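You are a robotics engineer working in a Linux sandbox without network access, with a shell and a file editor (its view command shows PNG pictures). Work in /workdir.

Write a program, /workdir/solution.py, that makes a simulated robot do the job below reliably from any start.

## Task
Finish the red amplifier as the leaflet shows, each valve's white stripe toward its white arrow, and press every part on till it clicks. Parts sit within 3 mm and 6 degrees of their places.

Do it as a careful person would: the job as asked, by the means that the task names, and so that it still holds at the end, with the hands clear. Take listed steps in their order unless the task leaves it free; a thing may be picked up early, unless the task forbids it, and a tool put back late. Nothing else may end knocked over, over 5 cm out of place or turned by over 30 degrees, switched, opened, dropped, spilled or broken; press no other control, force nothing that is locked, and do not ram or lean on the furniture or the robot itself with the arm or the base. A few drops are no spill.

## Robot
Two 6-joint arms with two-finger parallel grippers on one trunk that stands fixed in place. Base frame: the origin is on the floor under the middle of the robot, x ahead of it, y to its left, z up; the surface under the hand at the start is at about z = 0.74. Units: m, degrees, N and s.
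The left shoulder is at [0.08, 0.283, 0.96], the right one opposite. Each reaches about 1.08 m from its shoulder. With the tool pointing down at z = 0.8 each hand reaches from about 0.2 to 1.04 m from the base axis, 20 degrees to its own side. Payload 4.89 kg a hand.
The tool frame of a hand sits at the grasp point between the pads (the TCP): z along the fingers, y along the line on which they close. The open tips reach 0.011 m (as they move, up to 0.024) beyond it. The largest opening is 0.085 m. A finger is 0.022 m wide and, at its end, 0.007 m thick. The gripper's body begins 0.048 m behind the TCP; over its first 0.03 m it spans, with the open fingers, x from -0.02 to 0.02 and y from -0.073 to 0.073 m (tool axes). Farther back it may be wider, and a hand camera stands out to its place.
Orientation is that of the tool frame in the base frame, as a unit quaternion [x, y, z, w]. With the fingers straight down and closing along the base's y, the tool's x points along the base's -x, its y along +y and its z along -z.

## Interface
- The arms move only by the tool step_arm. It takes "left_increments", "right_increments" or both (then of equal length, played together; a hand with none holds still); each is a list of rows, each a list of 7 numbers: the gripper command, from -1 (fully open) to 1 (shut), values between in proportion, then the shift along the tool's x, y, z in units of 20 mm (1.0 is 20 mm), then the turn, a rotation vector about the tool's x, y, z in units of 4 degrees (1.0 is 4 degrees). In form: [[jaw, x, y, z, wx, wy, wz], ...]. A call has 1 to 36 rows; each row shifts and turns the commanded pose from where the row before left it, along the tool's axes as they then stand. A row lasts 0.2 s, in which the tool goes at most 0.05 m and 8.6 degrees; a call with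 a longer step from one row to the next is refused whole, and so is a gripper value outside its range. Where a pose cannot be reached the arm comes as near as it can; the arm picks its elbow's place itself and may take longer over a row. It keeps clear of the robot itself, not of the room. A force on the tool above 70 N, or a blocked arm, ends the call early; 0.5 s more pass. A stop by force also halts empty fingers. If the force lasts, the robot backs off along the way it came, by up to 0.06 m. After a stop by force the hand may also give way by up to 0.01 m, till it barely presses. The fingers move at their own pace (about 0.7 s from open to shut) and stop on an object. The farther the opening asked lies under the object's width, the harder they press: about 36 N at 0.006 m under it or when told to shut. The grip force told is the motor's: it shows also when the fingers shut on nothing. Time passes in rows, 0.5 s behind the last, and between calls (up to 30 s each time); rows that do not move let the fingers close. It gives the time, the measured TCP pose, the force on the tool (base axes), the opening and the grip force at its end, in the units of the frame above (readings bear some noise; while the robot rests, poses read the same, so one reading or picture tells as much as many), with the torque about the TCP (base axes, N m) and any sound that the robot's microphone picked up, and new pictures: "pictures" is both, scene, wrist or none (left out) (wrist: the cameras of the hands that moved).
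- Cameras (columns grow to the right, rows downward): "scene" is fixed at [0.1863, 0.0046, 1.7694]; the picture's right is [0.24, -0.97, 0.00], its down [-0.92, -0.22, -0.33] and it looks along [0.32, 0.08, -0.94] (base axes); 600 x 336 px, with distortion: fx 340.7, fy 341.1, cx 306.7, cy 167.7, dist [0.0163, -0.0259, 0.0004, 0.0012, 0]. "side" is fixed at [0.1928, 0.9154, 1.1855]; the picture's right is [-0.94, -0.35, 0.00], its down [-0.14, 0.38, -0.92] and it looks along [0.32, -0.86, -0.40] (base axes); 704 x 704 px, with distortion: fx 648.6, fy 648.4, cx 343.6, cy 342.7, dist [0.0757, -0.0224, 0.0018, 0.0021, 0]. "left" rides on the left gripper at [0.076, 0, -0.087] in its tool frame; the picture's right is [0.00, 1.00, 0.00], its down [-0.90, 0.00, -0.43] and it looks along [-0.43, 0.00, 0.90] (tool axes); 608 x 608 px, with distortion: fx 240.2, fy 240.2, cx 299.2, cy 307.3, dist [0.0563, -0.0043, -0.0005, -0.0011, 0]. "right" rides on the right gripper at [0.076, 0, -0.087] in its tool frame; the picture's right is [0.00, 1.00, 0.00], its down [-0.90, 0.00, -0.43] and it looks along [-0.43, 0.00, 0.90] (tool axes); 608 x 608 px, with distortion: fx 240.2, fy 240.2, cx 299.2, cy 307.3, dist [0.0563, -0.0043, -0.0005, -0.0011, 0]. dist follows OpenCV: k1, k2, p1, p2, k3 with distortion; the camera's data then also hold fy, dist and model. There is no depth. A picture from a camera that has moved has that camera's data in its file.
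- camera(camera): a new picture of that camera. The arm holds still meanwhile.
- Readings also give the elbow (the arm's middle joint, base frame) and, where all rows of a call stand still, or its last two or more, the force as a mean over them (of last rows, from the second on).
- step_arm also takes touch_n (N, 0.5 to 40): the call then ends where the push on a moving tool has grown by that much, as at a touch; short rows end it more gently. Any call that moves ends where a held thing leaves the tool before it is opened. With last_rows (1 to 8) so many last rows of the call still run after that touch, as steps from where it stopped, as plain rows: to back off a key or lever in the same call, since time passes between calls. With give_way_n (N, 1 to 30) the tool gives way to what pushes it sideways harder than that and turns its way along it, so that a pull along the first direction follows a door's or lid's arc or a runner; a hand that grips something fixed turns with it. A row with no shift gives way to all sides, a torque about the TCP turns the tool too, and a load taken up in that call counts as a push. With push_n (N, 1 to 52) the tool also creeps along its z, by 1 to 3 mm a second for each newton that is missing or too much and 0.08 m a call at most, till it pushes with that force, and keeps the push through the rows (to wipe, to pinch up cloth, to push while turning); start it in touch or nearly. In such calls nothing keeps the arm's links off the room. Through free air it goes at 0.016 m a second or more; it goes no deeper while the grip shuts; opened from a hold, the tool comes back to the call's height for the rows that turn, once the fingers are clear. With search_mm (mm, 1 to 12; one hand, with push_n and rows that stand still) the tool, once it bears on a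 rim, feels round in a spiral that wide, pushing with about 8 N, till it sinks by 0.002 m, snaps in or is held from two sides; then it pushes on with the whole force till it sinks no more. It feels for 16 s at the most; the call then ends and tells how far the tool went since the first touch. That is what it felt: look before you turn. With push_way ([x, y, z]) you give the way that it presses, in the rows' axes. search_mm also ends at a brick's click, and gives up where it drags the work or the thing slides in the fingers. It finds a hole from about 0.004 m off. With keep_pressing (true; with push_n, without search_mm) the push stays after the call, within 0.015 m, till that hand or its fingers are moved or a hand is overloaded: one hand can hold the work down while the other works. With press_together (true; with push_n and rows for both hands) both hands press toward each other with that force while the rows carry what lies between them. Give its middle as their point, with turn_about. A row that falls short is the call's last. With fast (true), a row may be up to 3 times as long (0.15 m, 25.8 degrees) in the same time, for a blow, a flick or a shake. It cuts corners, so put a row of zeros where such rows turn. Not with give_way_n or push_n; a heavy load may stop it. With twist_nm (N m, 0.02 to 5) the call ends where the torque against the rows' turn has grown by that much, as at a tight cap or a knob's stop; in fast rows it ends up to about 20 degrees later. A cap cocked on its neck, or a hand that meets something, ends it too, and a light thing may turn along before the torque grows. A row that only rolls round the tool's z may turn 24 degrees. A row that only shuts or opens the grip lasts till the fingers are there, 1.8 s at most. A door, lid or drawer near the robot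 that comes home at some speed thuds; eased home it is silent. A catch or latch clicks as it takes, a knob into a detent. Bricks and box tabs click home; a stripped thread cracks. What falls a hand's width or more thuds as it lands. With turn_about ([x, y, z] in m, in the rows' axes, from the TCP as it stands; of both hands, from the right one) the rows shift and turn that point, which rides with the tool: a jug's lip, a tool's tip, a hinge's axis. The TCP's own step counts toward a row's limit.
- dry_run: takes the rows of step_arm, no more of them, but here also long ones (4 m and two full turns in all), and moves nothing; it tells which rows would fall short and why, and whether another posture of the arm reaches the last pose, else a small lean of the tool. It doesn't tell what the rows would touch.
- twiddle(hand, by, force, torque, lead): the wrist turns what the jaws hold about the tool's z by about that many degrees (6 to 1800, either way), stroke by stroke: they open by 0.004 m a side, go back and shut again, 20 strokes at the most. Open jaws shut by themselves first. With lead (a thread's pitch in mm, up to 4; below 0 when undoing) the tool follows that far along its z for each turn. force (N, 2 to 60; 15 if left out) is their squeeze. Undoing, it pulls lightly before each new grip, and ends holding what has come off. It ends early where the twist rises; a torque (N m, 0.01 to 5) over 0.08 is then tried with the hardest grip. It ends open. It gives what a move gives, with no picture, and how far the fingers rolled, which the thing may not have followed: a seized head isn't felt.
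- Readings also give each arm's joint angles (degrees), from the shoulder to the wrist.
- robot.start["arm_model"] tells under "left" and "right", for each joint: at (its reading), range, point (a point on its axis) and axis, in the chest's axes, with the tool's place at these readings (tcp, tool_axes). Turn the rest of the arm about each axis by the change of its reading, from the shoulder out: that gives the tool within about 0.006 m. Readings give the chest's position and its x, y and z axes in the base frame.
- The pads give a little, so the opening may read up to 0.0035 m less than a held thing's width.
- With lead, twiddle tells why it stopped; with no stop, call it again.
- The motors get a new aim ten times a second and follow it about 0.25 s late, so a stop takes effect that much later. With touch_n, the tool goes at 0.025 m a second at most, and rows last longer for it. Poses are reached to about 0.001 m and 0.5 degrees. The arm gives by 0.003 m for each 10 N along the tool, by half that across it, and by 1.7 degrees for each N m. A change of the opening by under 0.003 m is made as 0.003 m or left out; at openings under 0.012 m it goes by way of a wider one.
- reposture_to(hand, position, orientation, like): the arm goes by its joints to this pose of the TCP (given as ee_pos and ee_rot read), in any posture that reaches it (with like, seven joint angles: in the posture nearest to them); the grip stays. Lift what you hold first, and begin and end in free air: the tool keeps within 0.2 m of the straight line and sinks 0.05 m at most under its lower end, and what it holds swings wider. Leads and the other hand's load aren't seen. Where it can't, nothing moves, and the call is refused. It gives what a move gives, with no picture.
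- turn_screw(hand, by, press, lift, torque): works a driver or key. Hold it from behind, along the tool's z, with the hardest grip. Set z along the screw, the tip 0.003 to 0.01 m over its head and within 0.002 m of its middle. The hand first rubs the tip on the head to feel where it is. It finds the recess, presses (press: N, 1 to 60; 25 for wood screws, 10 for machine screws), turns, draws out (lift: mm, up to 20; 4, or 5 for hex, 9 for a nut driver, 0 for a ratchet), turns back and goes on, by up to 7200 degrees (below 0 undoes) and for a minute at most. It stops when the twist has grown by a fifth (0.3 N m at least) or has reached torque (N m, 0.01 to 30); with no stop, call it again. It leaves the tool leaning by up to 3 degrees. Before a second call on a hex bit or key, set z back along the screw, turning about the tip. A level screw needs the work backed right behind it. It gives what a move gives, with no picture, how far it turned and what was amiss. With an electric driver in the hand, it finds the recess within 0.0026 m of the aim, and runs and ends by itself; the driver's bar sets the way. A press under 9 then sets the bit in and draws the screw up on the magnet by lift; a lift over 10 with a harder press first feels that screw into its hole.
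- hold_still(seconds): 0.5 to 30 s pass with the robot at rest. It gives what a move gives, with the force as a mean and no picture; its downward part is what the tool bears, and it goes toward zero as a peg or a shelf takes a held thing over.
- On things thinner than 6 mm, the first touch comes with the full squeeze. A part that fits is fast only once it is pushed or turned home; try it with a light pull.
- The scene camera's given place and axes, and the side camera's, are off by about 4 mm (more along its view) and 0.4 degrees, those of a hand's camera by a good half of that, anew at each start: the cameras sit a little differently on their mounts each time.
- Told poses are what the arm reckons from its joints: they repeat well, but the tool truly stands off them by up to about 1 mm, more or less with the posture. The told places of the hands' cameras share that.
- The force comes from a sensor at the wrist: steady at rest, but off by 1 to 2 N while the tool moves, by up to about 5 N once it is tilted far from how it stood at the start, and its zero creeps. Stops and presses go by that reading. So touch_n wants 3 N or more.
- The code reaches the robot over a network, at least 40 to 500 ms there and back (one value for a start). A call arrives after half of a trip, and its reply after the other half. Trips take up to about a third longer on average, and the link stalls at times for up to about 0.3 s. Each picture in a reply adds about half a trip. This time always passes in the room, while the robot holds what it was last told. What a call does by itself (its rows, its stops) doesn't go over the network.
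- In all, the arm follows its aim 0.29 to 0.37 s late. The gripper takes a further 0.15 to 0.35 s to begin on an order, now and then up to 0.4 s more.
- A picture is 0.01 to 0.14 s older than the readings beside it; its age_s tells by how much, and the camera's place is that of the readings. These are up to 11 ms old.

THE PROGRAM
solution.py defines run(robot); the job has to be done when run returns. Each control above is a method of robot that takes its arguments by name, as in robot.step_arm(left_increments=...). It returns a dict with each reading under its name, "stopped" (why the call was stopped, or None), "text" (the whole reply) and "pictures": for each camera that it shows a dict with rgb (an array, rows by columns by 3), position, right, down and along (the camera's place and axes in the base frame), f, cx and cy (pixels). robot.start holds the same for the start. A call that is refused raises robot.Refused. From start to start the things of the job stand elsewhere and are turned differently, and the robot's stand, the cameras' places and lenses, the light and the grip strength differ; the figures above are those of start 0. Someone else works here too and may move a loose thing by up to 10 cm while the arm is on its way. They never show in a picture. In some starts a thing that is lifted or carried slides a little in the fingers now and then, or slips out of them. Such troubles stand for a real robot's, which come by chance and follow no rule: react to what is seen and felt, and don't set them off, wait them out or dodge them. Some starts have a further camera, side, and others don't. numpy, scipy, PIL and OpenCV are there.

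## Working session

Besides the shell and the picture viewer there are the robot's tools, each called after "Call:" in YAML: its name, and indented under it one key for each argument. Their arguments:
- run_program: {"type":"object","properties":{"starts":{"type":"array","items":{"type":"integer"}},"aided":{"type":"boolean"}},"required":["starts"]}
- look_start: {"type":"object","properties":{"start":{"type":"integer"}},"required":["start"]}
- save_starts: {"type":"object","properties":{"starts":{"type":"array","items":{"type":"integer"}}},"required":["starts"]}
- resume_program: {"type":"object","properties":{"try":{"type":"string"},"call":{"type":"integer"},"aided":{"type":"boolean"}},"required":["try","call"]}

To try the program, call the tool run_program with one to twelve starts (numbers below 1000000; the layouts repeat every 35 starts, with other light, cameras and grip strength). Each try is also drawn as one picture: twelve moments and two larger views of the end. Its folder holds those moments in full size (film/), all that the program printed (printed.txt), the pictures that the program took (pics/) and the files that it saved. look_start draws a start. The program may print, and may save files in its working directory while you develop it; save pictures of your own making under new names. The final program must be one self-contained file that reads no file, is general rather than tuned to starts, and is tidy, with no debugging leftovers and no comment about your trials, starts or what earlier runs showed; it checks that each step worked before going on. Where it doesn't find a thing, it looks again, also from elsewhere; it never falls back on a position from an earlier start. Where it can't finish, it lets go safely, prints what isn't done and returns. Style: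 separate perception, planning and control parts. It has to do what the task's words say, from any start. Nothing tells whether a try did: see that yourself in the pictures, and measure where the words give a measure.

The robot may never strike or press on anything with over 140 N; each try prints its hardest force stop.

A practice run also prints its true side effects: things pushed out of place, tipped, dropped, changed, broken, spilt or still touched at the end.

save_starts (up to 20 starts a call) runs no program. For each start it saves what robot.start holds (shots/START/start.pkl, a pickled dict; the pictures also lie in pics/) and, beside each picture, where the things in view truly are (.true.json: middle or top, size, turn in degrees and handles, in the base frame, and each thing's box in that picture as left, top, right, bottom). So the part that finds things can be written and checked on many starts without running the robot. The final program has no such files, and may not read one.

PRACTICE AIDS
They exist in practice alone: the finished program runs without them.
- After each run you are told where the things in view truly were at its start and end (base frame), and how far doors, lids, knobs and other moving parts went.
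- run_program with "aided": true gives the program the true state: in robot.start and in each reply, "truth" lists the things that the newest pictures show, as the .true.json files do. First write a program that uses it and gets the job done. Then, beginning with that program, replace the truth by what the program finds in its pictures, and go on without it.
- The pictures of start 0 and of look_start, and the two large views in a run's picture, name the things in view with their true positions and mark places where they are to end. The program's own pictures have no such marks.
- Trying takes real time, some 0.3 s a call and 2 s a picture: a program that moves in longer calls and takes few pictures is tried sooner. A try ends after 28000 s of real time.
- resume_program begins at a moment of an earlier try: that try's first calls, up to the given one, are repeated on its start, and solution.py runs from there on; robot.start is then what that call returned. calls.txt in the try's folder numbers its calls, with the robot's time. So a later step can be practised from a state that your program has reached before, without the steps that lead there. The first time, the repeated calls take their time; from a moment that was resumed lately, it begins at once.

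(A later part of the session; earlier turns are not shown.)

View /tmp/m.png

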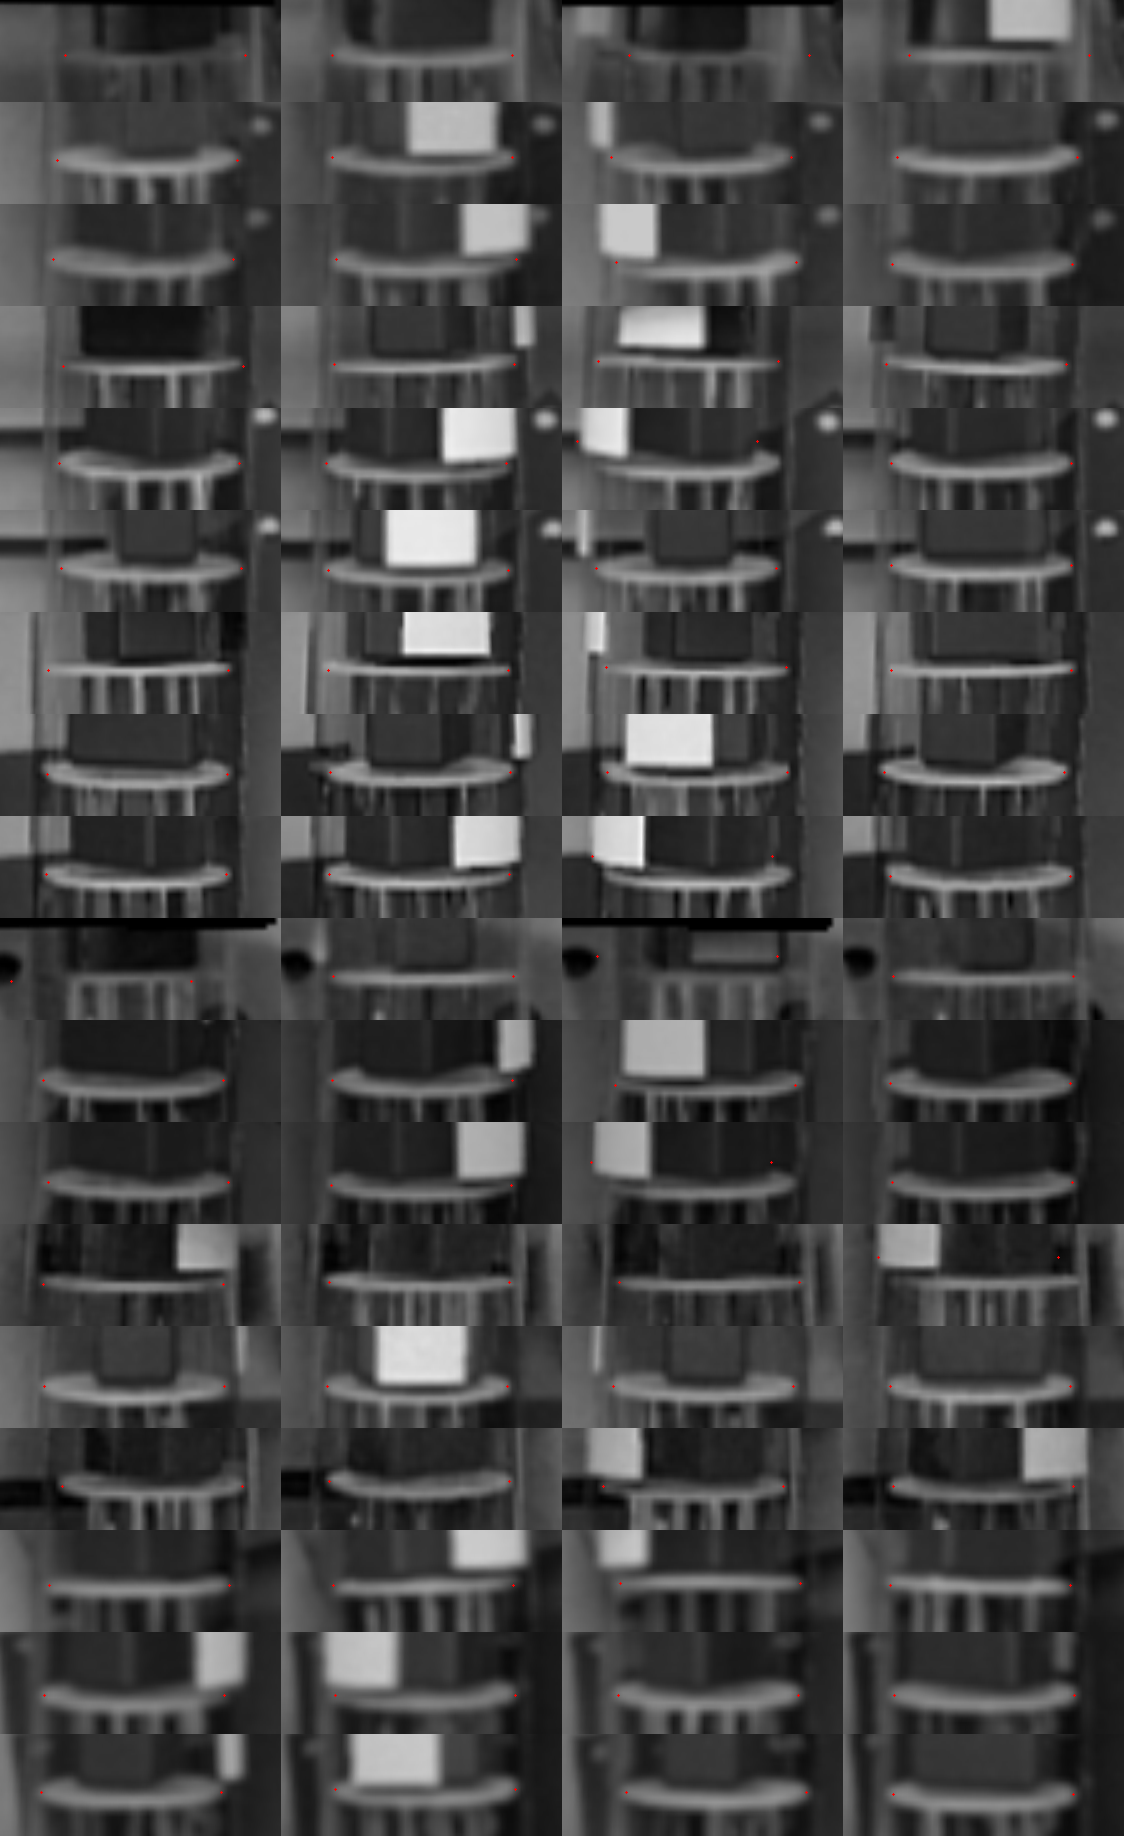

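```bash
cd /workdir/dev && ls && wc -l src/* && cat mk.sh && cat src/00_head* src/05_pose* src/20_view*
```

```text
base0.py
base1.py
calib.pkl
cams.py
coarse.pkl
d1.py
ds.py
e1.py
e2.py
e3.py
e4.py
e5.py
e6.py
e7.py
ed.py
env.sh
fA.pkl
feat.py
feat0.pkl
feat1.pkl
feat2.pkl
fit.py
fix.pkl
fix0.pkl
geo.py
hs.py
lib.py
mine.py
mined0.pkl
mk.sh
mont.py
next
parts0.py
partsA.py
parts_new.py
parts_old.py
patch.pkl
patch0.pkl
rp.py
sl.py
src
src_old
t1.py
t10.py
t11.py
t12.py
t13.py
t14.py
t15.py
t16.py
t17.py
t18.py
t19.py
t2.py
t20.py
t21.py
t22.py
t23.py
t3.py
t30.py
t31.py
t32.py
t33.py
t34.py
t35.py
t36.py
t37.py
t38.py
t39.py
t4.py
t40.py
t41.py
t42.py
t5.py
t6.py
t7.py
t8.py
t9.py
tr0.log
tr1.log
tr1.py
tr2.log
tr2.py
true.pkl
true0.pkl
x1.py
x2.py
x3.py
x_data.py
x_log.py
   63 src/00_head.py
   41 src/05_pose.py
  113 src/10_shapes.py
  104 src/12_parts.py
  183 src/20_view.py
  245 src/22_match.py
   92 src/24_parts.py
   96 src/26_held.py
   91 src/28_bench.py
  128 src/30_body.py
   94 src/32_grasp.py
  124 src/34_plan.py
  139 src/50_arm.py
  331 src/60_job.py
 1844 total
cd /workdir/dev; cat src/*.py "$@" > ../solution.py; python -c "import ast;ast.parse(open('/workdir/solution.py').read())"
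"""Finish the valve amplifier: valves, shields, knobs and the jack adapter, in the leaflet's order.

The file has four parts: the shapes of the things, perception, planning and control.
Lengths are in metres and angles in degrees, all in the base frame unless said otherwise.
"""
from copy import copy
from dataclasses import dataclass, replace
from functools import lru_cache
from itertools import groupby, islice, product

import cv2
import numpy as np
from scipy.ndimage import distance_transform_edt, gaussian_filter1d, map_coordinates
from scipy.optimize import least_squares
from scipy.spatial.transform import Rotation

MM = 0.001
UP = np.array([0.0, 0.0, 1.0])
ASKEW = np.array([0.61, 0.73, 0.31])    # a direction that no axis of interest takes
TABLE = 0.74
HANDS = ("left", "right")
SIDE = {"left": 1, "right": -1}
OTHER = {"left": "right", "right": "left"}


def unit(v):
    v = np.asarray(v, float)
    return v / np.maximum(np.linalg.norm(v, axis=-1, keepdims=True), 1e-12)


def dot(a, b):
    return np.sum(a * b, axis=-1)


def turn(axis, angle):
    """Rotation matrices about axes by angles; both may be stacks."""
    return Rotation.from_rotvec(unit(axis) * np.radians(angle)[..., None]).as_matrix()


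def frame(z, x):
    """Rotation matrices with the given z axis and an x axis as near to x as can be."""
    z, x = np.broadcast_arrays(unit(z), np.asarray(x, float))
    x = unit(x - z * dot(x, z)[..., None])
    return np.stack([x, np.cross(z, x), z], axis=-1)


def direction(bearing, lean=90.0):
    """Unit vectors that lean from straight up toward a bearing."""
    b, t = np.broadcast_arrays(np.radians(bearing), np.radians(lean))
    return np.stack([np.sin(t) * np.cos(b), np.sin(t) * np.sin(b), np.cos(t)], axis=-1)


def bearing_of(v):
    return np.degrees(np.arctan2(v[..., 1], v[..., 0]))


def angle_between(a, b):
    return np.degrees(np.arccos(np.clip(dot(unit(a), unit(b)), -1, 1)))


def wrap(angle):
    return (angle + 180) % 360 - 180

class Placed:
    """What has a centre and a rotation. Both may be stacks."""

    @property
    def axis(self):
        return self.rotation[..., 2]

    def at(self, points):
        """Points given in its own frame, in the base frame."""
        points = np.asarray(points, float)
        return (self.centre if points.ndim == 1 else self.centre[..., None, :]) + points @ self.rotation.mT

    def local(self, points):
        return (points - self.centre) @ self.rotation

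    def shifted(self, shift):
        return replace(self, centre=self.centre + shift)

    def ahead(self, distance):
        return self.shifted(self.axis * distance)

    def rolled(self, angle):
        return replace(self, rotation=self.rotation @ turn(UP, angle))

    def inverse(self):
        return Pose(-np.einsum("...ji,...j->...i", self.rotation, self.centre), self.rotation.mT)

    def __matmul__(self, inner):
        return replace(inner, centre=self.centre + np.einsum("...ij,...j->...i", self.rotation, inner.centre),
                       rotation=self.rotation @ inner.rotation)


@dataclass(eq=False)
class Pose(Placed):
    centre: np.ndarray
    rotation: np.ndarray

    def __getitem__(self, index):
        return Pose(self.centre[index], self.rotation[index])



# ---------------------------------------------------------------------------------------------
# Perception
# ---------------------------------------------------------------------------------------------

CLEAR_ROWS = 338    # a hand camera sees past the open fingers down to this row
LINES = ("edge", "dark line", "bright line")
COLOURS = ("red", "wood", "tinted", "pale", "dark", "white", "brown", "gold")


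class View:
    """One undistorted, white-balanced picture with its camera's pose and its edge and colour maps."""

    def __init__(self, picture, mount=np.zeros(6), rows=CLEAR_ROWS):
        self.lens = np.array([[picture["f"], 0, picture["cx"]],
                              [0, picture.get("fy", picture["f"]), picture["cy"]], [0, 0, 1]])
        axes = np.array([picture["right"], picture["down"], picture["along"]], float).T
        self.told = np.array(picture["position"], float), Rotation.from_matrix(axes).as_matrix()
        self.set_mount(mount)
        rgb = np.ascontiguousarray(picture["rgb"])
        dist = np.array(picture.get("dist", np.zeros(5)), float)
        maps = cv2.initUndistortRectifyMap(self.lens, dist, None, self.lens, (rgb.shape[1], rows), cv2.CV_32FC1)
        self.rgb = self.balance(cv2.remap(rgb.astype(np.float32), *maps, cv2.INTER_CUBIC).clip(0, 255))
        inside = cv2.remap(np.ones(rgb.shape[:2], np.float32), *maps, cv2.INTER_LINEAR) > 0.999
        self.valid = cv2.erode(np.float32(inside), np.ones((7, 7)), borderValue=0)
        self.layers = {}

    def set_mount(self, mount):
        """Correct the told pose by a shift (m) and a turn (rad) in the camera's own axes."""
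        eye, axes = self.told
        self.eye = eye + axes @ mount[:3]
        self.axes = axes @ Rotation.from_rotvec(mount[3:]).as_matrix()
        self.matrix = self.lens @ self.axes.T

    @staticmethod
    def balance(rgb):
        """Scale the channels so that the commonest pale colour, the table's, is a middle grey."""
        small = cv2.resize(rgb, None, fx=0.25, fy=0.25, interpolation=cv2.INTER_AREA).reshape(-1, 3) + 1
        tint = np.log(small[:, ::2] / small[:, 1:2])
        pale = (small[:, 1] > 50) & (small.max(1) < 240)
        centre = np.zeros(2)
        for radius in (0.25, 0.15, 0.08, 0.05):
            near = pale & (np.linalg.norm(tint - centre, axis=1) < radius)
            if near.sum() < 50:
                return rgb
            centre = np.median(tint[near], axis=0)
        gain = 150 / np.clip(np.percentile(small[near, 1], 70), 80, 200)
        even = rgb * np.float32(gain * np.exp([-centre[0], 0, -centre[1]]))
        glare = np.clip((rgb - 235) / 15, 0, 1)
        return even + glare * (even.max(-1, keepdims=True) - even)

    def without(self, things):
        """This view with the parts of the picture that show the given things blanked out."""
        rows, columns = np.mgrid[1.5:self.valid.shape[0]:4, 1.5:self.valid.shape[1]:4]
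        points = self.cast(columns + 1j * rows, TABLE + MM)
        back, free = unit(self.eye - points), np.ones(rows.shape, bool)
        for _ in range(8):
            gap = clearance(points, things)
            free &= gap > 3 * MM
            points += back * np.clip(gap, 8 * MM, 0.04)[..., None]
        return self.masked(cv2.resize(np.float32(free), self.valid.shape[::-1]) > 0.5)

    def masked(self, keep):
        view = copy(self)
        view.valid, view.layers = self.valid * keep, {"slope": self.layer("slope")}
        return view

    def of_hand(self, tool, fingers):
        """This view in a gripper's tool frame. A finger that stands in front gives no marks, and takes none away."""
        view = copy(self)
        view.told = tool.local(self.eye), tool.rotation.T @ self.axes
        view.set_mount(np.zeros(6))
        keep = np.ones(self.valid.shape, np.uint8)
        for corners in fingers:
            if unit(view.eye)[1] * np.sign(corners[0, 1]) > 0.3:
                pixels = view.project(corners)
                cv2.fillConvexPoly(keep, cv2.convexHull(np.int32([pixels.real + 0.5, pixels.imag + 0.5]).T), 0)
        view = view.masked(keep)
        view.layers["seen"] = self.valid
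        return view

    def project(self, points):
        """Pixels of points, as complex numbers: column + 1j * row."""
        q = (points - self.eye) @ self.matrix.T
        depth = np.maximum(q[..., 2], 1e-3)
        return (q[..., 0] + 1j * q[..., 1]) / depth

    def cast(self, pixels, height):
        """Where the rays through pixels meet the level plane at a height."""
        ray = np.stack([pixels.real, pixels.imag, np.ones(np.shape(pixels))], -1) @ np.linalg.inv(self.matrix).T
        return self.eye + ray * ((height - self.eye[2]) / np.minimum(ray[..., 2], -1e-3))[..., None]

    def read(self, layer, pixels):
        """A layer's values at pixels; zero outside the picture."""
        image = self.layer(layer)
        flat = np.ravel(pixels).astype(np.complex64)
        grid = np.resize(flat, (flat.size // 1024 + 1, 1024)).view(np.float32).reshape(-1, 1024, 2)
        values = cv2.remap(image, grid, None, cv2.INTER_LINEAR)
        return values.reshape(-1, *image.shape[2:])[:flat.size].reshape(np.shape(pixels) + image.shape[2:])

    def layer(self, name):
        if name not in self.layers:
            kind, *arguments = name if isinstance(name, tuple) else (name,)
            image = self.colour(kind) if kind in COLOURS else getattr(self, "make_" + kind.replace(" ", "_"))(*arguments)
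            self.layers[name] = np.float32(image * (self.valid[..., None] if image.ndim == 3 else self.valid))
        return self.layers[name]

    def make_seen(self):
        return self.valid

    def make_clear(self):
        return self.valid

    def make_light(self):
        return self.rgb.min(-1)

    def make_stark(self):
        """How much lighter or darker each pixel is than the ground round it."""
        light = cv2.GaussianBlur(self.rgb, (0, 0), 0.8).max(-1).clip(0, 255)
        ground = cv2.medianBlur(np.uint8(light), 61)
        return np.clip((np.abs(np.log((light + 10) / (ground + 10.0))) - 0.08) / 0.4, 0, 1)

    def make_slope(self):
        """Gradient of lightness and of two tints, in units of the picture's grain: 3 x (dx, dy)."""
        r, g, b = np.log(self.rgb + 25).transpose(2, 0, 1)
        slopes = []
        for channel, blur, floor in (((r + 2 * g + b) / 4, 0.7, 0.012), (r - g, 1.1, 0.012), (g - b, 1.1, 0.012)):
            smooth = cv2.GaussianBlur(channel, (0, 0), blur)
            dx, dy = cv2.Scharr(smooth, -1, 1, 0) / 32, cv2.Scharr(smooth, -1, 0, 1) / 32
            grain = np.median(np.hypot(dx, dy)[self.valid > 0])
            slopes += [d / np.hypot(floor, 2.5 * grain) for d in (dx, dy)]
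        return np.dstack(slopes)

    def make_edge(self):
        """Thinned edges as vectors of doubled angle, of length 0 (faint) to 1 (plain)."""
        slope = self.layer("slope")
        doubled = ((slope[..., 0::2] + 1j * slope[..., 1::2]) ** 2).sum(-1)
        size = np.abs(doubled) + 1e-6
        across = np.sqrt(doubled / size)
        columns, rows = np.meshgrid(*(np.arange(n, dtype=np.float32) for n in size.shape[::-1]))
        beside = [cv2.remap(size, columns + k * across.real, rows + k * across.imag, cv2.INTER_LINEAR)
                  for k in (-1.5, 1.5)]
        crest = np.clip(2 * (size - np.maximum(*beside)) / size + 0.5, 0, 1)
        sharp = np.maximum(size - np.minimum(*beside), 0)
        edge = doubled / size * crest * sharp / (sharp + 1)
        return np.dstack([edge.real, edge.imag])

    def make_dark_line(self, sign=1):
        """Thin dark lines, in the same form as the edges."""
        dx, dy = sign * self.layer("slope")[..., :2].transpose(2, 0, 1)
        xx, yy, xy = (cv2.Scharr(d, -1, *order) / 32 for d, order in ((dx, (1, 0)), (dy, (0, 1)), (dx, (0, 1))))
        doubled = xx - yy + 2j * xy
        depth = np.maximum(np.minimum(np.abs(doubled), xx + yy) - 0.5 * np.hypot(dx, dy), 0) ** 2
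        lines = doubled / (np.abs(doubled) + 1e-6) * depth / (depth + 0.5)
        return np.dstack([lines.real, lines.imag])

    def make_bright_line(self):
        return self.make_dark_line(-1)

    def make_blurred(self, kind, blur):
        marks = cv2.GaussianBlur(self.layer(kind), (0, 0), blur) * np.hypot(1, 1.5 * blur)
        return marks / np.maximum(np.linalg.norm(marks, axis=-1, keepdims=True), 1)

    def make_busy(self):
        return cv2.GaussianBlur(np.linalg.norm(self.layer(("blurred", "edge", 1.0)), axis=-1) ** 2, (0, 0), 2)

    def colour(self, name):
        """How well each pixel has the colour of that name, from 0 to 1."""
        r, g, b = np.log(cv2.GaussianBlur(self.rgb, (0, 0), 0.8) + 10).transpose(2, 0, 1)

        def above(value, low, high):
            return np.clip((value - low) / (high - low), 0, 1)

        tinted = above(np.hypot(r - g, g - b), 0.1, 0.22)
        return {"red": lambda: above(r - g, 0.1, 0.3) * above(r - g - 2 * np.abs(g - b), 0, 0.15),
                "wood": lambda: above(g - b, 0.09, 0.18) * above(r - g, -0.1, -0.04) * above(g - b - r + g, -0.1, 0),
                "white": lambda: (1 - tinted) * above(g - cv2.blur(g, (41, 41)), 0.1, 0.35),
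                "brown": lambda: above(r - b, 0.1, 0.25) * above(-r, -4.9, -4.7) * above(g - b, 0, 0.05),
                "gold": lambda: above(g - b - np.abs(r - g) / 2, 0.35, 0.6),
                "tinted": lambda: tinted,
                "pale": lambda: (1 - tinted) * above(g, 4.2, 4.6),
                "dark": lambda: above(-np.maximum(r, g), -4.9, -4.3)}[name]()
```

```bash
cd /workdir/dev && cat src/26_held* src/22_match*
```

```text
def symmetry(views, centre, axis, radii, half_length):
    """How well the edges that run along an axis, at these distances from it, mirror each other in all views alike."""
    marks = 0
    for view in views:
        across = np.append(-radii[::-1], radii)[:, None] * unit(np.cross(axis, view.eye - centre))
        points = centre + across + np.linspace(-half_length, half_length, 40)[:, None, None] * axis
        pixels = view.project(points)
        along = (view.project(points + MM * axis) - pixels) ** 2
        edge = view.read(("blurred", "edge", 0.6), pixels)
        marks += np.maximum(-(edge[..., 0] * along.real + edge[..., 1] * along.imag) / np.abs(along), 0) / len(views)
    return np.mean(marks * marks[:, ::-1])


def centre_cameras(views):
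    """Take out the sideways error of the camera that views a gripper: the fingers are mirror images."""
    between = [view for view in views if abs(unit(view.eye)[1]) < 0.3]

    def evenness(shift):
        for view in views:
            view.set_mount(np.array([shift, 0, 0, 0, 0, 0]))
        return symmetry(between, np.zeros(3), UP, np.linspace(0.008, 0.035, 55), 0.025)

    evenness(max(np.arange(-4, 4.05, 0.1) * MM, key=evenness))


def between_pads(part, slides, swings):
    """Poses that a part takes as it slides (x, z) and swings between the pads, in the tool frame."""
    moves = np.array(list(product(*slides, swings)))
    return part.centre * [1, 0, 1] + moves[:, [0, 0, 1]] * [1, 0, 1], turn([0, 1, 0], moves[:, 2]) @ part.rotation


def fit_in_hand(held, views):
    """What the fingers hold and how, from views all round it in the tool frame."""
    centre_cameras(views)
    held = replace(held, rotation=frame(held.axis * [1, 0, 1], [0, 1, 0]))
    family = next((shapes for shapes in (VALVES, SHIELDS) if held.shape in shapes), [held.shape])
    found = []
    for shape, seed in product(family, [held] if held.shape in KNOBS else [held, flipped(held)]):
        part = replace(seed, shape=shape)
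        for slide, swing, steps in ((18 * MM, 45, 13), (3 * MM, 8, 7), (MM, 3, 5)):
            steps = np.linspace(-1, 1, steps)
            centres, rotations = between_pads(part, [slide * steps] * 2, swing * steps)
            scores = match(shape, views, centres, rotations, max(slide / 8, MM))
            scores -= 2 * np.linalg.norm(centres - held.centre, axis=1) + 0.001 * angle_between(rotations[:, :, 2], held.axis) ** 0.75
            part = Thing(shape, centres[scores.argmax()], rotations[scores.argmax()], scores.max())
        found.append(part)
    part = max(found, key=lambda part: part.score)
    if abs(part.axis[2]) > 0.9:
        side_on = [view for view in views if abs(unit(view.eye)[1]) > 0.3]
        outline = part.shape.radius + np.linspace(-0.6, 0.6, 5) * MM
        for slide, swing in ((2.4 * MM, 3), (0.4 * MM, 1)):
            steps = np.linspace(-1, 1, 13)
            centres, rotations = between_pads(part, [slide * steps, [0]], swing * steps)
            axes = rotations[:, :, 2]
            scores = [symmetry(side_on, *pose, outline, part.shape.length / 2) for pose in zip(centres, axes)]
            best = np.argmax(scores / (1 + (angle_between(axes, held.axis) / 4) ** 2))
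            part = replace(part, centre=centres[best], rotation=rotations[best])
    return part


def find_stripe(valve, views):
    """The valve turned so that its x axis points to its white stripe; the score tells how plainly that shows."""
    h, angles = valve.shape.length / 2, np.arange(360.0)
    points = valve.at(10.6 * MM * direction(angles)[:, None] + np.arange(21.5 * MM - h, h - 0.009, 0.5 * MM)[:, None] * UP)
    rises, weight = np.zeros(360), np.full(360, 0.02)
    for view in views:
        pixels = view.project(points)
        clear, light = view.read("clear", pixels), view.read("light", pixels)
        clear = np.minimum(np.roll(clear, 8, 0), np.roll(clear, -8, 0))
        rise = (gaussian_filter1d(light, 3.5, 0, 1, mode="wrap") * clear).sum(1) / np.maximum(clear.sum(1), 0.1)
        facing = dot(direction(angles), unit(valve.local(view.eye) * [1, 1, 0]))
        trust = np.maximum(facing - 0.5, 0) ** 2 * np.minimum(clear.sum(1) / 6, 1)
        rises += trust * rise
        weight += trust
    rises = gaussian_filter1d(rises / weight, 2, mode="wrap")
    begins, ends = np.roll(rises, 22), -np.roll(rises, -23)    # the stripe is 45 degrees wide
    plainness = np.sqrt(np.maximum(begins, 0) * np.maximum(ends, 0))
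    return replace(valve.rolled(angles[plainness.argmax()] + 0.5), score=plainness.max())


def hole_contrast(knob, views):
    """How much darker the middle of a knob's head is than the ring round it; a doubtful value if no view faces it."""
    contrasts = []
    for view in views:
        if dot(unit(view.eye - knob.centre), knob.axis) > 0.55:
            ring, middle = (view.read("light", view.project(knob.at(radius * direction(np.arange(0, 360, 20.0)) + 9 * MM * UP)))
                            for radius in (7.5 * MM, 1.5 * MM))
            contrasts.append(np.log((np.median(ring) + 3) / (np.median(middle) + 3)))
    return np.mean(contrasts or [0.25])


def head_up(knob, views):
    """The knob with its ends told apart: the foot has the hole."""
    return min(knob, flipped(knob), key=lambda way: hole_contrast(way, views))

@dataclass(eq=False)
class Thing(Placed):
    """A shape at a place. For a round part only the z axis of the rotation counts."""
    shape: Shape
    centre: np.ndarray
    rotation: np.ndarray
    score: float = 0.0

    def distance(self, points):
        """Signed distance of points from the thing's solid body."""
        p = self.local(points)
        if self.shape.radius:
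            return box_distance(np.stack([np.hypot(p[..., 0], p[..., 1]) - self.shape.radius,
                                          np.abs(p[..., 2]) - self.shape.length / 2], -1))
        return np.min([box_distance(np.maximum(box[:, 0] - p, p - box[:, 1])) for box in self.shape.boxes], axis=0)


class Patch:
    """An area of a level grid, as a solid that stands `height` over the table."""

    def __init__(self, grid, area, height):
        self.corner, self.step, self.top = grid[0, 0, :2], grid[1, 0, 0] - grid[0, 0, 0], TABLE + height
        self.gap = np.where(area, 0.5 - distance_transform_edt(area), distance_transform_edt(~area) - 0.5) * self.step
        self.gap += not area.any()

    def distance(self, points):
        cells = np.moveaxis((points[..., :2] - self.corner) / self.step, -1, 0)
        gap = map_coordinates(self.gap, cells.reshape(2, -1), order=1, mode="nearest").reshape(cells.shape[1:])
        return box_distance(np.stack([gap, points[..., 2] - self.top], -1))


def box_distance(excess):
    return np.linalg.norm(np.maximum(excess, 0), axis=-1) + np.minimum(excess.max(-1), 0)


def clearance(points, things):
    return np.min([np.full(np.shape(points)[:-1], 1.0)] + [thing.distance(points) for thing in things], axis=0)


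BLURS = np.array([0.6, 1.0, 1.6, 2.5, 4.0, 6.0])


def match(shape, views, centres, rotations, slack, stride=1):
    """How well the views bear out each of a stack of poses, with marks allowed to be `slack` off."""
    total, sight = np.zeros(len(centres)), np.zeros(len(centres))
    for view in views:
        index = np.flatnonzero(view.read("seen", view.project(centres)) + (not shape.radius))
        for chunk in np.array_split(index, len(index) // 4000 + 1) if len(index) else []:
            score, trust = match_view(shape, view, centres[chunk], rotations[chunk], slack, stride)
            total[chunk] += trust * score
            sight[chunk] += trust
    return total / (sight + (0.6 if shape.radius else 0.3))


def match_view(shape, view, centres, rotations, slack, stride):
    """Scores of poses in one view, and the trust that this view deserves for each."""
    offset = view.eye - centres
    distance = np.linalg.norm(offset, axis=1)
    axes = frame(rotations[:, :, 2], offset + 1e-6) if shape.radius else rotations
    matrix, origin = np.float32(view.matrix @ axes), np.float32(-offset @ view.matrix.T)
    eye = np.float32(np.einsum("ni,nij->nj", offset, axes))
    blur = BLURS[np.argmin(np.abs(np.log(BLURS * np.median(distance) / (slack * view.lens[0, 0]))))]

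    def pixels_of(points):
        x, y, z = (matrix[:, k] @ np.float32(points.T) + origin[:, k, None] for k in range(3))
        return (x + 1j * y) / np.maximum(z, 1e-3)

    sight = np.float32(unit(eye))
    scores = seen = 0
    for layer, samples in shape.cues.items():
        every = stride if len(samples) > 8 * stride else 1
        points, tangents, facing, weights = np.split(samples[every // 2::every], [3, 6, 7], axis=1)
        pixels = pixels_of(points)
        if layer in LINES:
            x, y, z = (matrix[:, k] @ tangents.T for k in range(3))
            along = (x + 1j * y - pixels * z) ** 2
            marks = view.read(("blurred", layer, blur), pixels)
            values = -(marks[..., 0] * along.real + marks[..., 1] * along.imag) / (np.abs(along) + 1e-9)
            values *= np.sqrt(np.maximum(1 - (sight @ tangents.T) ** 2, 0))
        else:
            values = view.read(layer, pixels)
        scores += every * (values * (eye[:, 2:] * facing.T >= points[:, 2] * facing.T)) @ weights
        if layer == "edge":
            seen = view.read("seen", pixels).mean(1)
    end_on = sight[:, 2] ** 2
    trust = np.maximum(2.5 * seen - 1.5, 0) if shape.radius else seen    # a part counts only where most of it shows
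    return (scores[:, 0] * (1 - end_on) + scores[:, 1] * end_on) / np.maximum(seen, 0.1), trust ** 2 / distance


def score_of(thing, views, slack=MM):
    return match(thing.shape, views, thing.centre[None], thing.rotation[None], slack)[0]


def refine(things, views, spread, sway, rounds=12, slack=None, free=False):
    """Improve poses of one shape by a narrowing random search.

    They shift by about `spread` and turn by about `sway`: on the level, or if `free` in every way.
    """
    shape, count, tries = things[0].shape, len(things), 60 if free else 30
    centres, rotations = np.array([t.centre for t in things]), np.array([t.rotation for t in things])
    random = np.random.default_rng(0)
    for scale in np.geomspace(1, 0.12, rounds):
        shift, twist = random.normal(size=(2, count, tries, 3)) * scale
        shift[:, 0] = twist[:, 0] = 0
        if not free:
            shift[..., 2] = twist[..., :2] = 0
        tried = centres[:, None] + shift * spread
        turned = Rotation.from_rotvec(twist.reshape(-1, 3) * sway, degrees=True).as_matrix()
        turned = turned.reshape(count, tries, 3, 3) @ rotations[:, None]
        scores = match(shape, views, tried.reshape(-1, 3), turned.reshape(-1, 3, 3),
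                       max(spread * scale * 0.8, slack or 0.5 * MM)).reshape(count, tries)
        best = np.arange(count), scores.argmax(1)
        centres, rotations = tried[best], turned[best]
    return [Thing(shape, c, r, s) for c, r, s in zip(centres, rotations, scores[best])]


def best_apart(scores, centres, count, gap):
    """Indices of the best few poses that lie at least `gap` from each other."""
    scores, chosen = np.array(scores, float), []
    while len(chosen) < count and np.isfinite(scores).any():
        chosen.append(int(scores.argmax()))
        scores[np.linalg.norm(centres - centres[chosen[-1]], axis=-1) < gap] = -np.inf
    return chosen


def level_grid(step, height, middle=(0.6, 0.0), half=(0.45, 0.75)):
    xs, ys = (np.arange(m - h, m + h, step) for m, h in zip(middle, half))
    return np.stack([*np.meshgrid(xs, ys, indexing="ij"), np.full((len(xs), len(ys)), height)], -1)


def top_map(views, layer, grid):
    """A layer's mean over the views, as it lies on a level grid."""
    pixels = [view.project(grid) for view in views]
    seen = sum(view.read("seen", p) for view, p in zip(views, pixels))
    return sum(view.read(layer, p) for view, p in zip(views, pixels)) / np.maximum(seen, 0.5)


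def find_floor(views):
    """The area beyond the table: the table is the rectangle with the most pale top and the least brown floor in it."""
    step = 5 * MM
    grid = level_grid(step, TABLE)
    floorlike = top_map(views, "brown", grid) - 0.4 * top_map(views, "pale", grid) - 0.1 * top_map(views, "seen", grid)

    def outside(bearing):
        depths = [np.int32((2 + grid @ direction(bearing + 90 * side)) / step + 0.5) for side in range(4)]
        cuts = np.array([depth < np.median(depth[floorlike < -0.3]) - 0.1 / step for depth in depths])
        for side in [0, 1, 2, 3] * 2:
            cuts[side] = False
            gains = np.cumsum(np.bincount(depths[side].ravel(), (floorlike * ~cuts.any(0)).ravel()))
            cuts[side] = (depths[side] <= gains.argmax()) & (gains.max() > 100)
        return cuts.any(0)

    return Patch(grid, max(map(outside, range(90)), key=lambda area: floorlike[area].sum()), 0)


def find_clutter(views):
    """Other work that stands on the table, from views in which all known things are blanked out."""
    grid = level_grid(6 * MM, TABLE)
    area = np.uint8(top_map(views, "tinted", grid + 0.01 * UP) > 0.5)
    for operation, size in ((cv2.MORPH_OPEN, 3), (cv2.MORPH_CLOSE, 7), (cv2.MORPH_OPEN, 11)):
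        area = cv2.morphologyEx(area, operation, np.ones((size, size)))
    return Patch(grid, area > 0, 0.04)


def find_litter(views):
    """Wherever the table is not bare."""
    grid = level_grid(6 * MM, TABLE)
    marks = top_map(views, "busy", grid) + top_map(views, "tinted", grid) + 1 - top_map(views, "seen", grid)
    return Patch(grid, cv2.blur(marks, (3, 3)) > 0.15, 0.01)


def find_fixture(shape, views, floor, colour, height, size, known=()):
    """The best pose of an upright thing, sought around the free squares that have most of its colour."""
    step = 0.012
    grid = level_grid(step, TABLE)
    share = top_map(views, colour, grid + height * UP) * (clearance(grid, known) > 0.02)
    share *= floor.distance(grid) > 0
    share, grid = cv2.blur(share, (round(size / step) | 1,) * 2).ravel(), grid.reshape(-1, 3)
    peaks = grid[best_apart(share, grid, 6 if known else 2, size)]
    places = grid[np.linalg.norm(grid[:, None] - peaks, axis=-1).min(1) < 0.045]
    yaws = turn(UP, np.arange(0, 360, 10.0))
    centres, rotations = np.repeat(places, len(yaws), 0), np.tile(yaws, (len(places), 1, 1))

    def oddness(centre, rotation):    # the kit stands around the amplifier, and the leaflet faces it
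        away = centre - known[0].centre if known else np.zeros(3)
        faces_away = (shape is LEAFLET) * (dot(away, rotation[..., 1]) < 0)
        return 3 * np.maximum(np.linalg.norm(away, axis=-1) - 0.36, 0) + faces_away

    scores = match(shape, views, centres, rotations, 8 * MM, 3) - oddness(centres, rotations)
    seeds = best_apart(scores, np.hstack([centres, 0.1 * rotations[:, :, 0]]), 10, 0.03)
    found = refine([Thing(shape, centres[i], rotations[i]) for i in seeds], views, 7 * MM, 4, slack=2 * MM)
    found += [replace(turned, score=score_of(turned, views, 2 * MM)) for turned in (thing.rolled(180.0) for thing in found)]
    return max(found, key=lambda thing: thing.score - oddness(thing.centre, thing.rotation))


def snap_to_edges(view, points, tangents, reach):
    """For edge samples: the nearest like edge within `reach` pixels, the normal and the edge's strength."""
    pixels = view.project(points)
    normal = 1j * (view.project(points + 1e-4 * tangents) - pixels)
    normal /= np.abs(normal) + 1e-12
    steps = np.arange(-reach - 0.5, reach + 0.6, 0.5)
    slope = view.read("slope", pixels[:, None] + steps * normal[:, None])
    along = (slope[..., 0::2] + 1j * slope[..., 1::2]) / normal[:, None, None]
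    size = np.sqrt(np.maximum(np.sum(along.real ** 2 - along.imag ** 2, -1), 0))
    before, middle, after = size[:, :-2], size[:, 1:-1], size[:, 2:]
    strength = middle / (middle + 2) * (middle > before) * (middle >= after)
    pick = np.arange(len(points)), np.argmax(strength * np.exp(-0.5 * (steps[1:-1] / reach) ** 2), 1)
    vertex = 0.25 * (before - after)[pick] / np.minimum((before - 2 * middle + after)[pick], -1e-6)
    found = pixels + (steps[1:-1][pick[1]] + vertex.clip(-0.5, 0.5)) * normal
    return found, normal, strength[pick] * view.read("seen", pixels)


def fit_amplifier(amplifier, views, calibrate=False):
    """Fit the amplifier's pose to its edges; if asked, also the camera's seat on its mount.

    The score tells how well the edges agree in the worst view.
    """
    points, tangents = np.split(AMPLIFIER_EDGES.cues["edge"][:, :6], 2, axis=1)
    scale = np.array([MM, MM, 2 * MM] + [np.radians(0.1)] * 3)

    def posed(x):
        if calibrate:
            for view in views:
                view.set_mount(x[3:] * scale)
        return Thing(AMPLIFIER, amplifier.centre + [x[0] * MM, x[1] * MM, 0], turn(UP, x[2]) @ amplifier.rotation)

    x = np.zeros(9 if calibrate else 3)
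    guesses = [refine([amplifier], [view] if calibrate else views, 4 * MM, 1)[0] for view in views[:None if calibrate else 1]]
    for reach in (3, 2.5, 2, 1.5, 1.5):
        snaps = [snap_to_edges(view, guess.at(points), tangents @ guess.rotation.T, reach)
                 for view, guess in zip(views, guesses * len(views))]

        def misfit(x):
            placed = posed(x).at(points)
            gaps = np.concatenate([((view.project(placed) - found) / normal).real * strength
                                   for view, (found, normal, strength) in zip(views, snaps)])
            return np.append(gaps / (1 + (gaps / (0.25 * reach)) ** 2) ** 0.35, 0.2 * x[3:])

        x = least_squares(misfit, x, max_nfev=20).x
        guesses = [posed(x)]
    thing = posed(x)
    thing.score = min(score_of(replace(thing, shape=AMPLIFIER_EDGES), [view], 0.6 * MM) for view in views)
    return thing, x[3:] * scale[:len(x) - 3]
```

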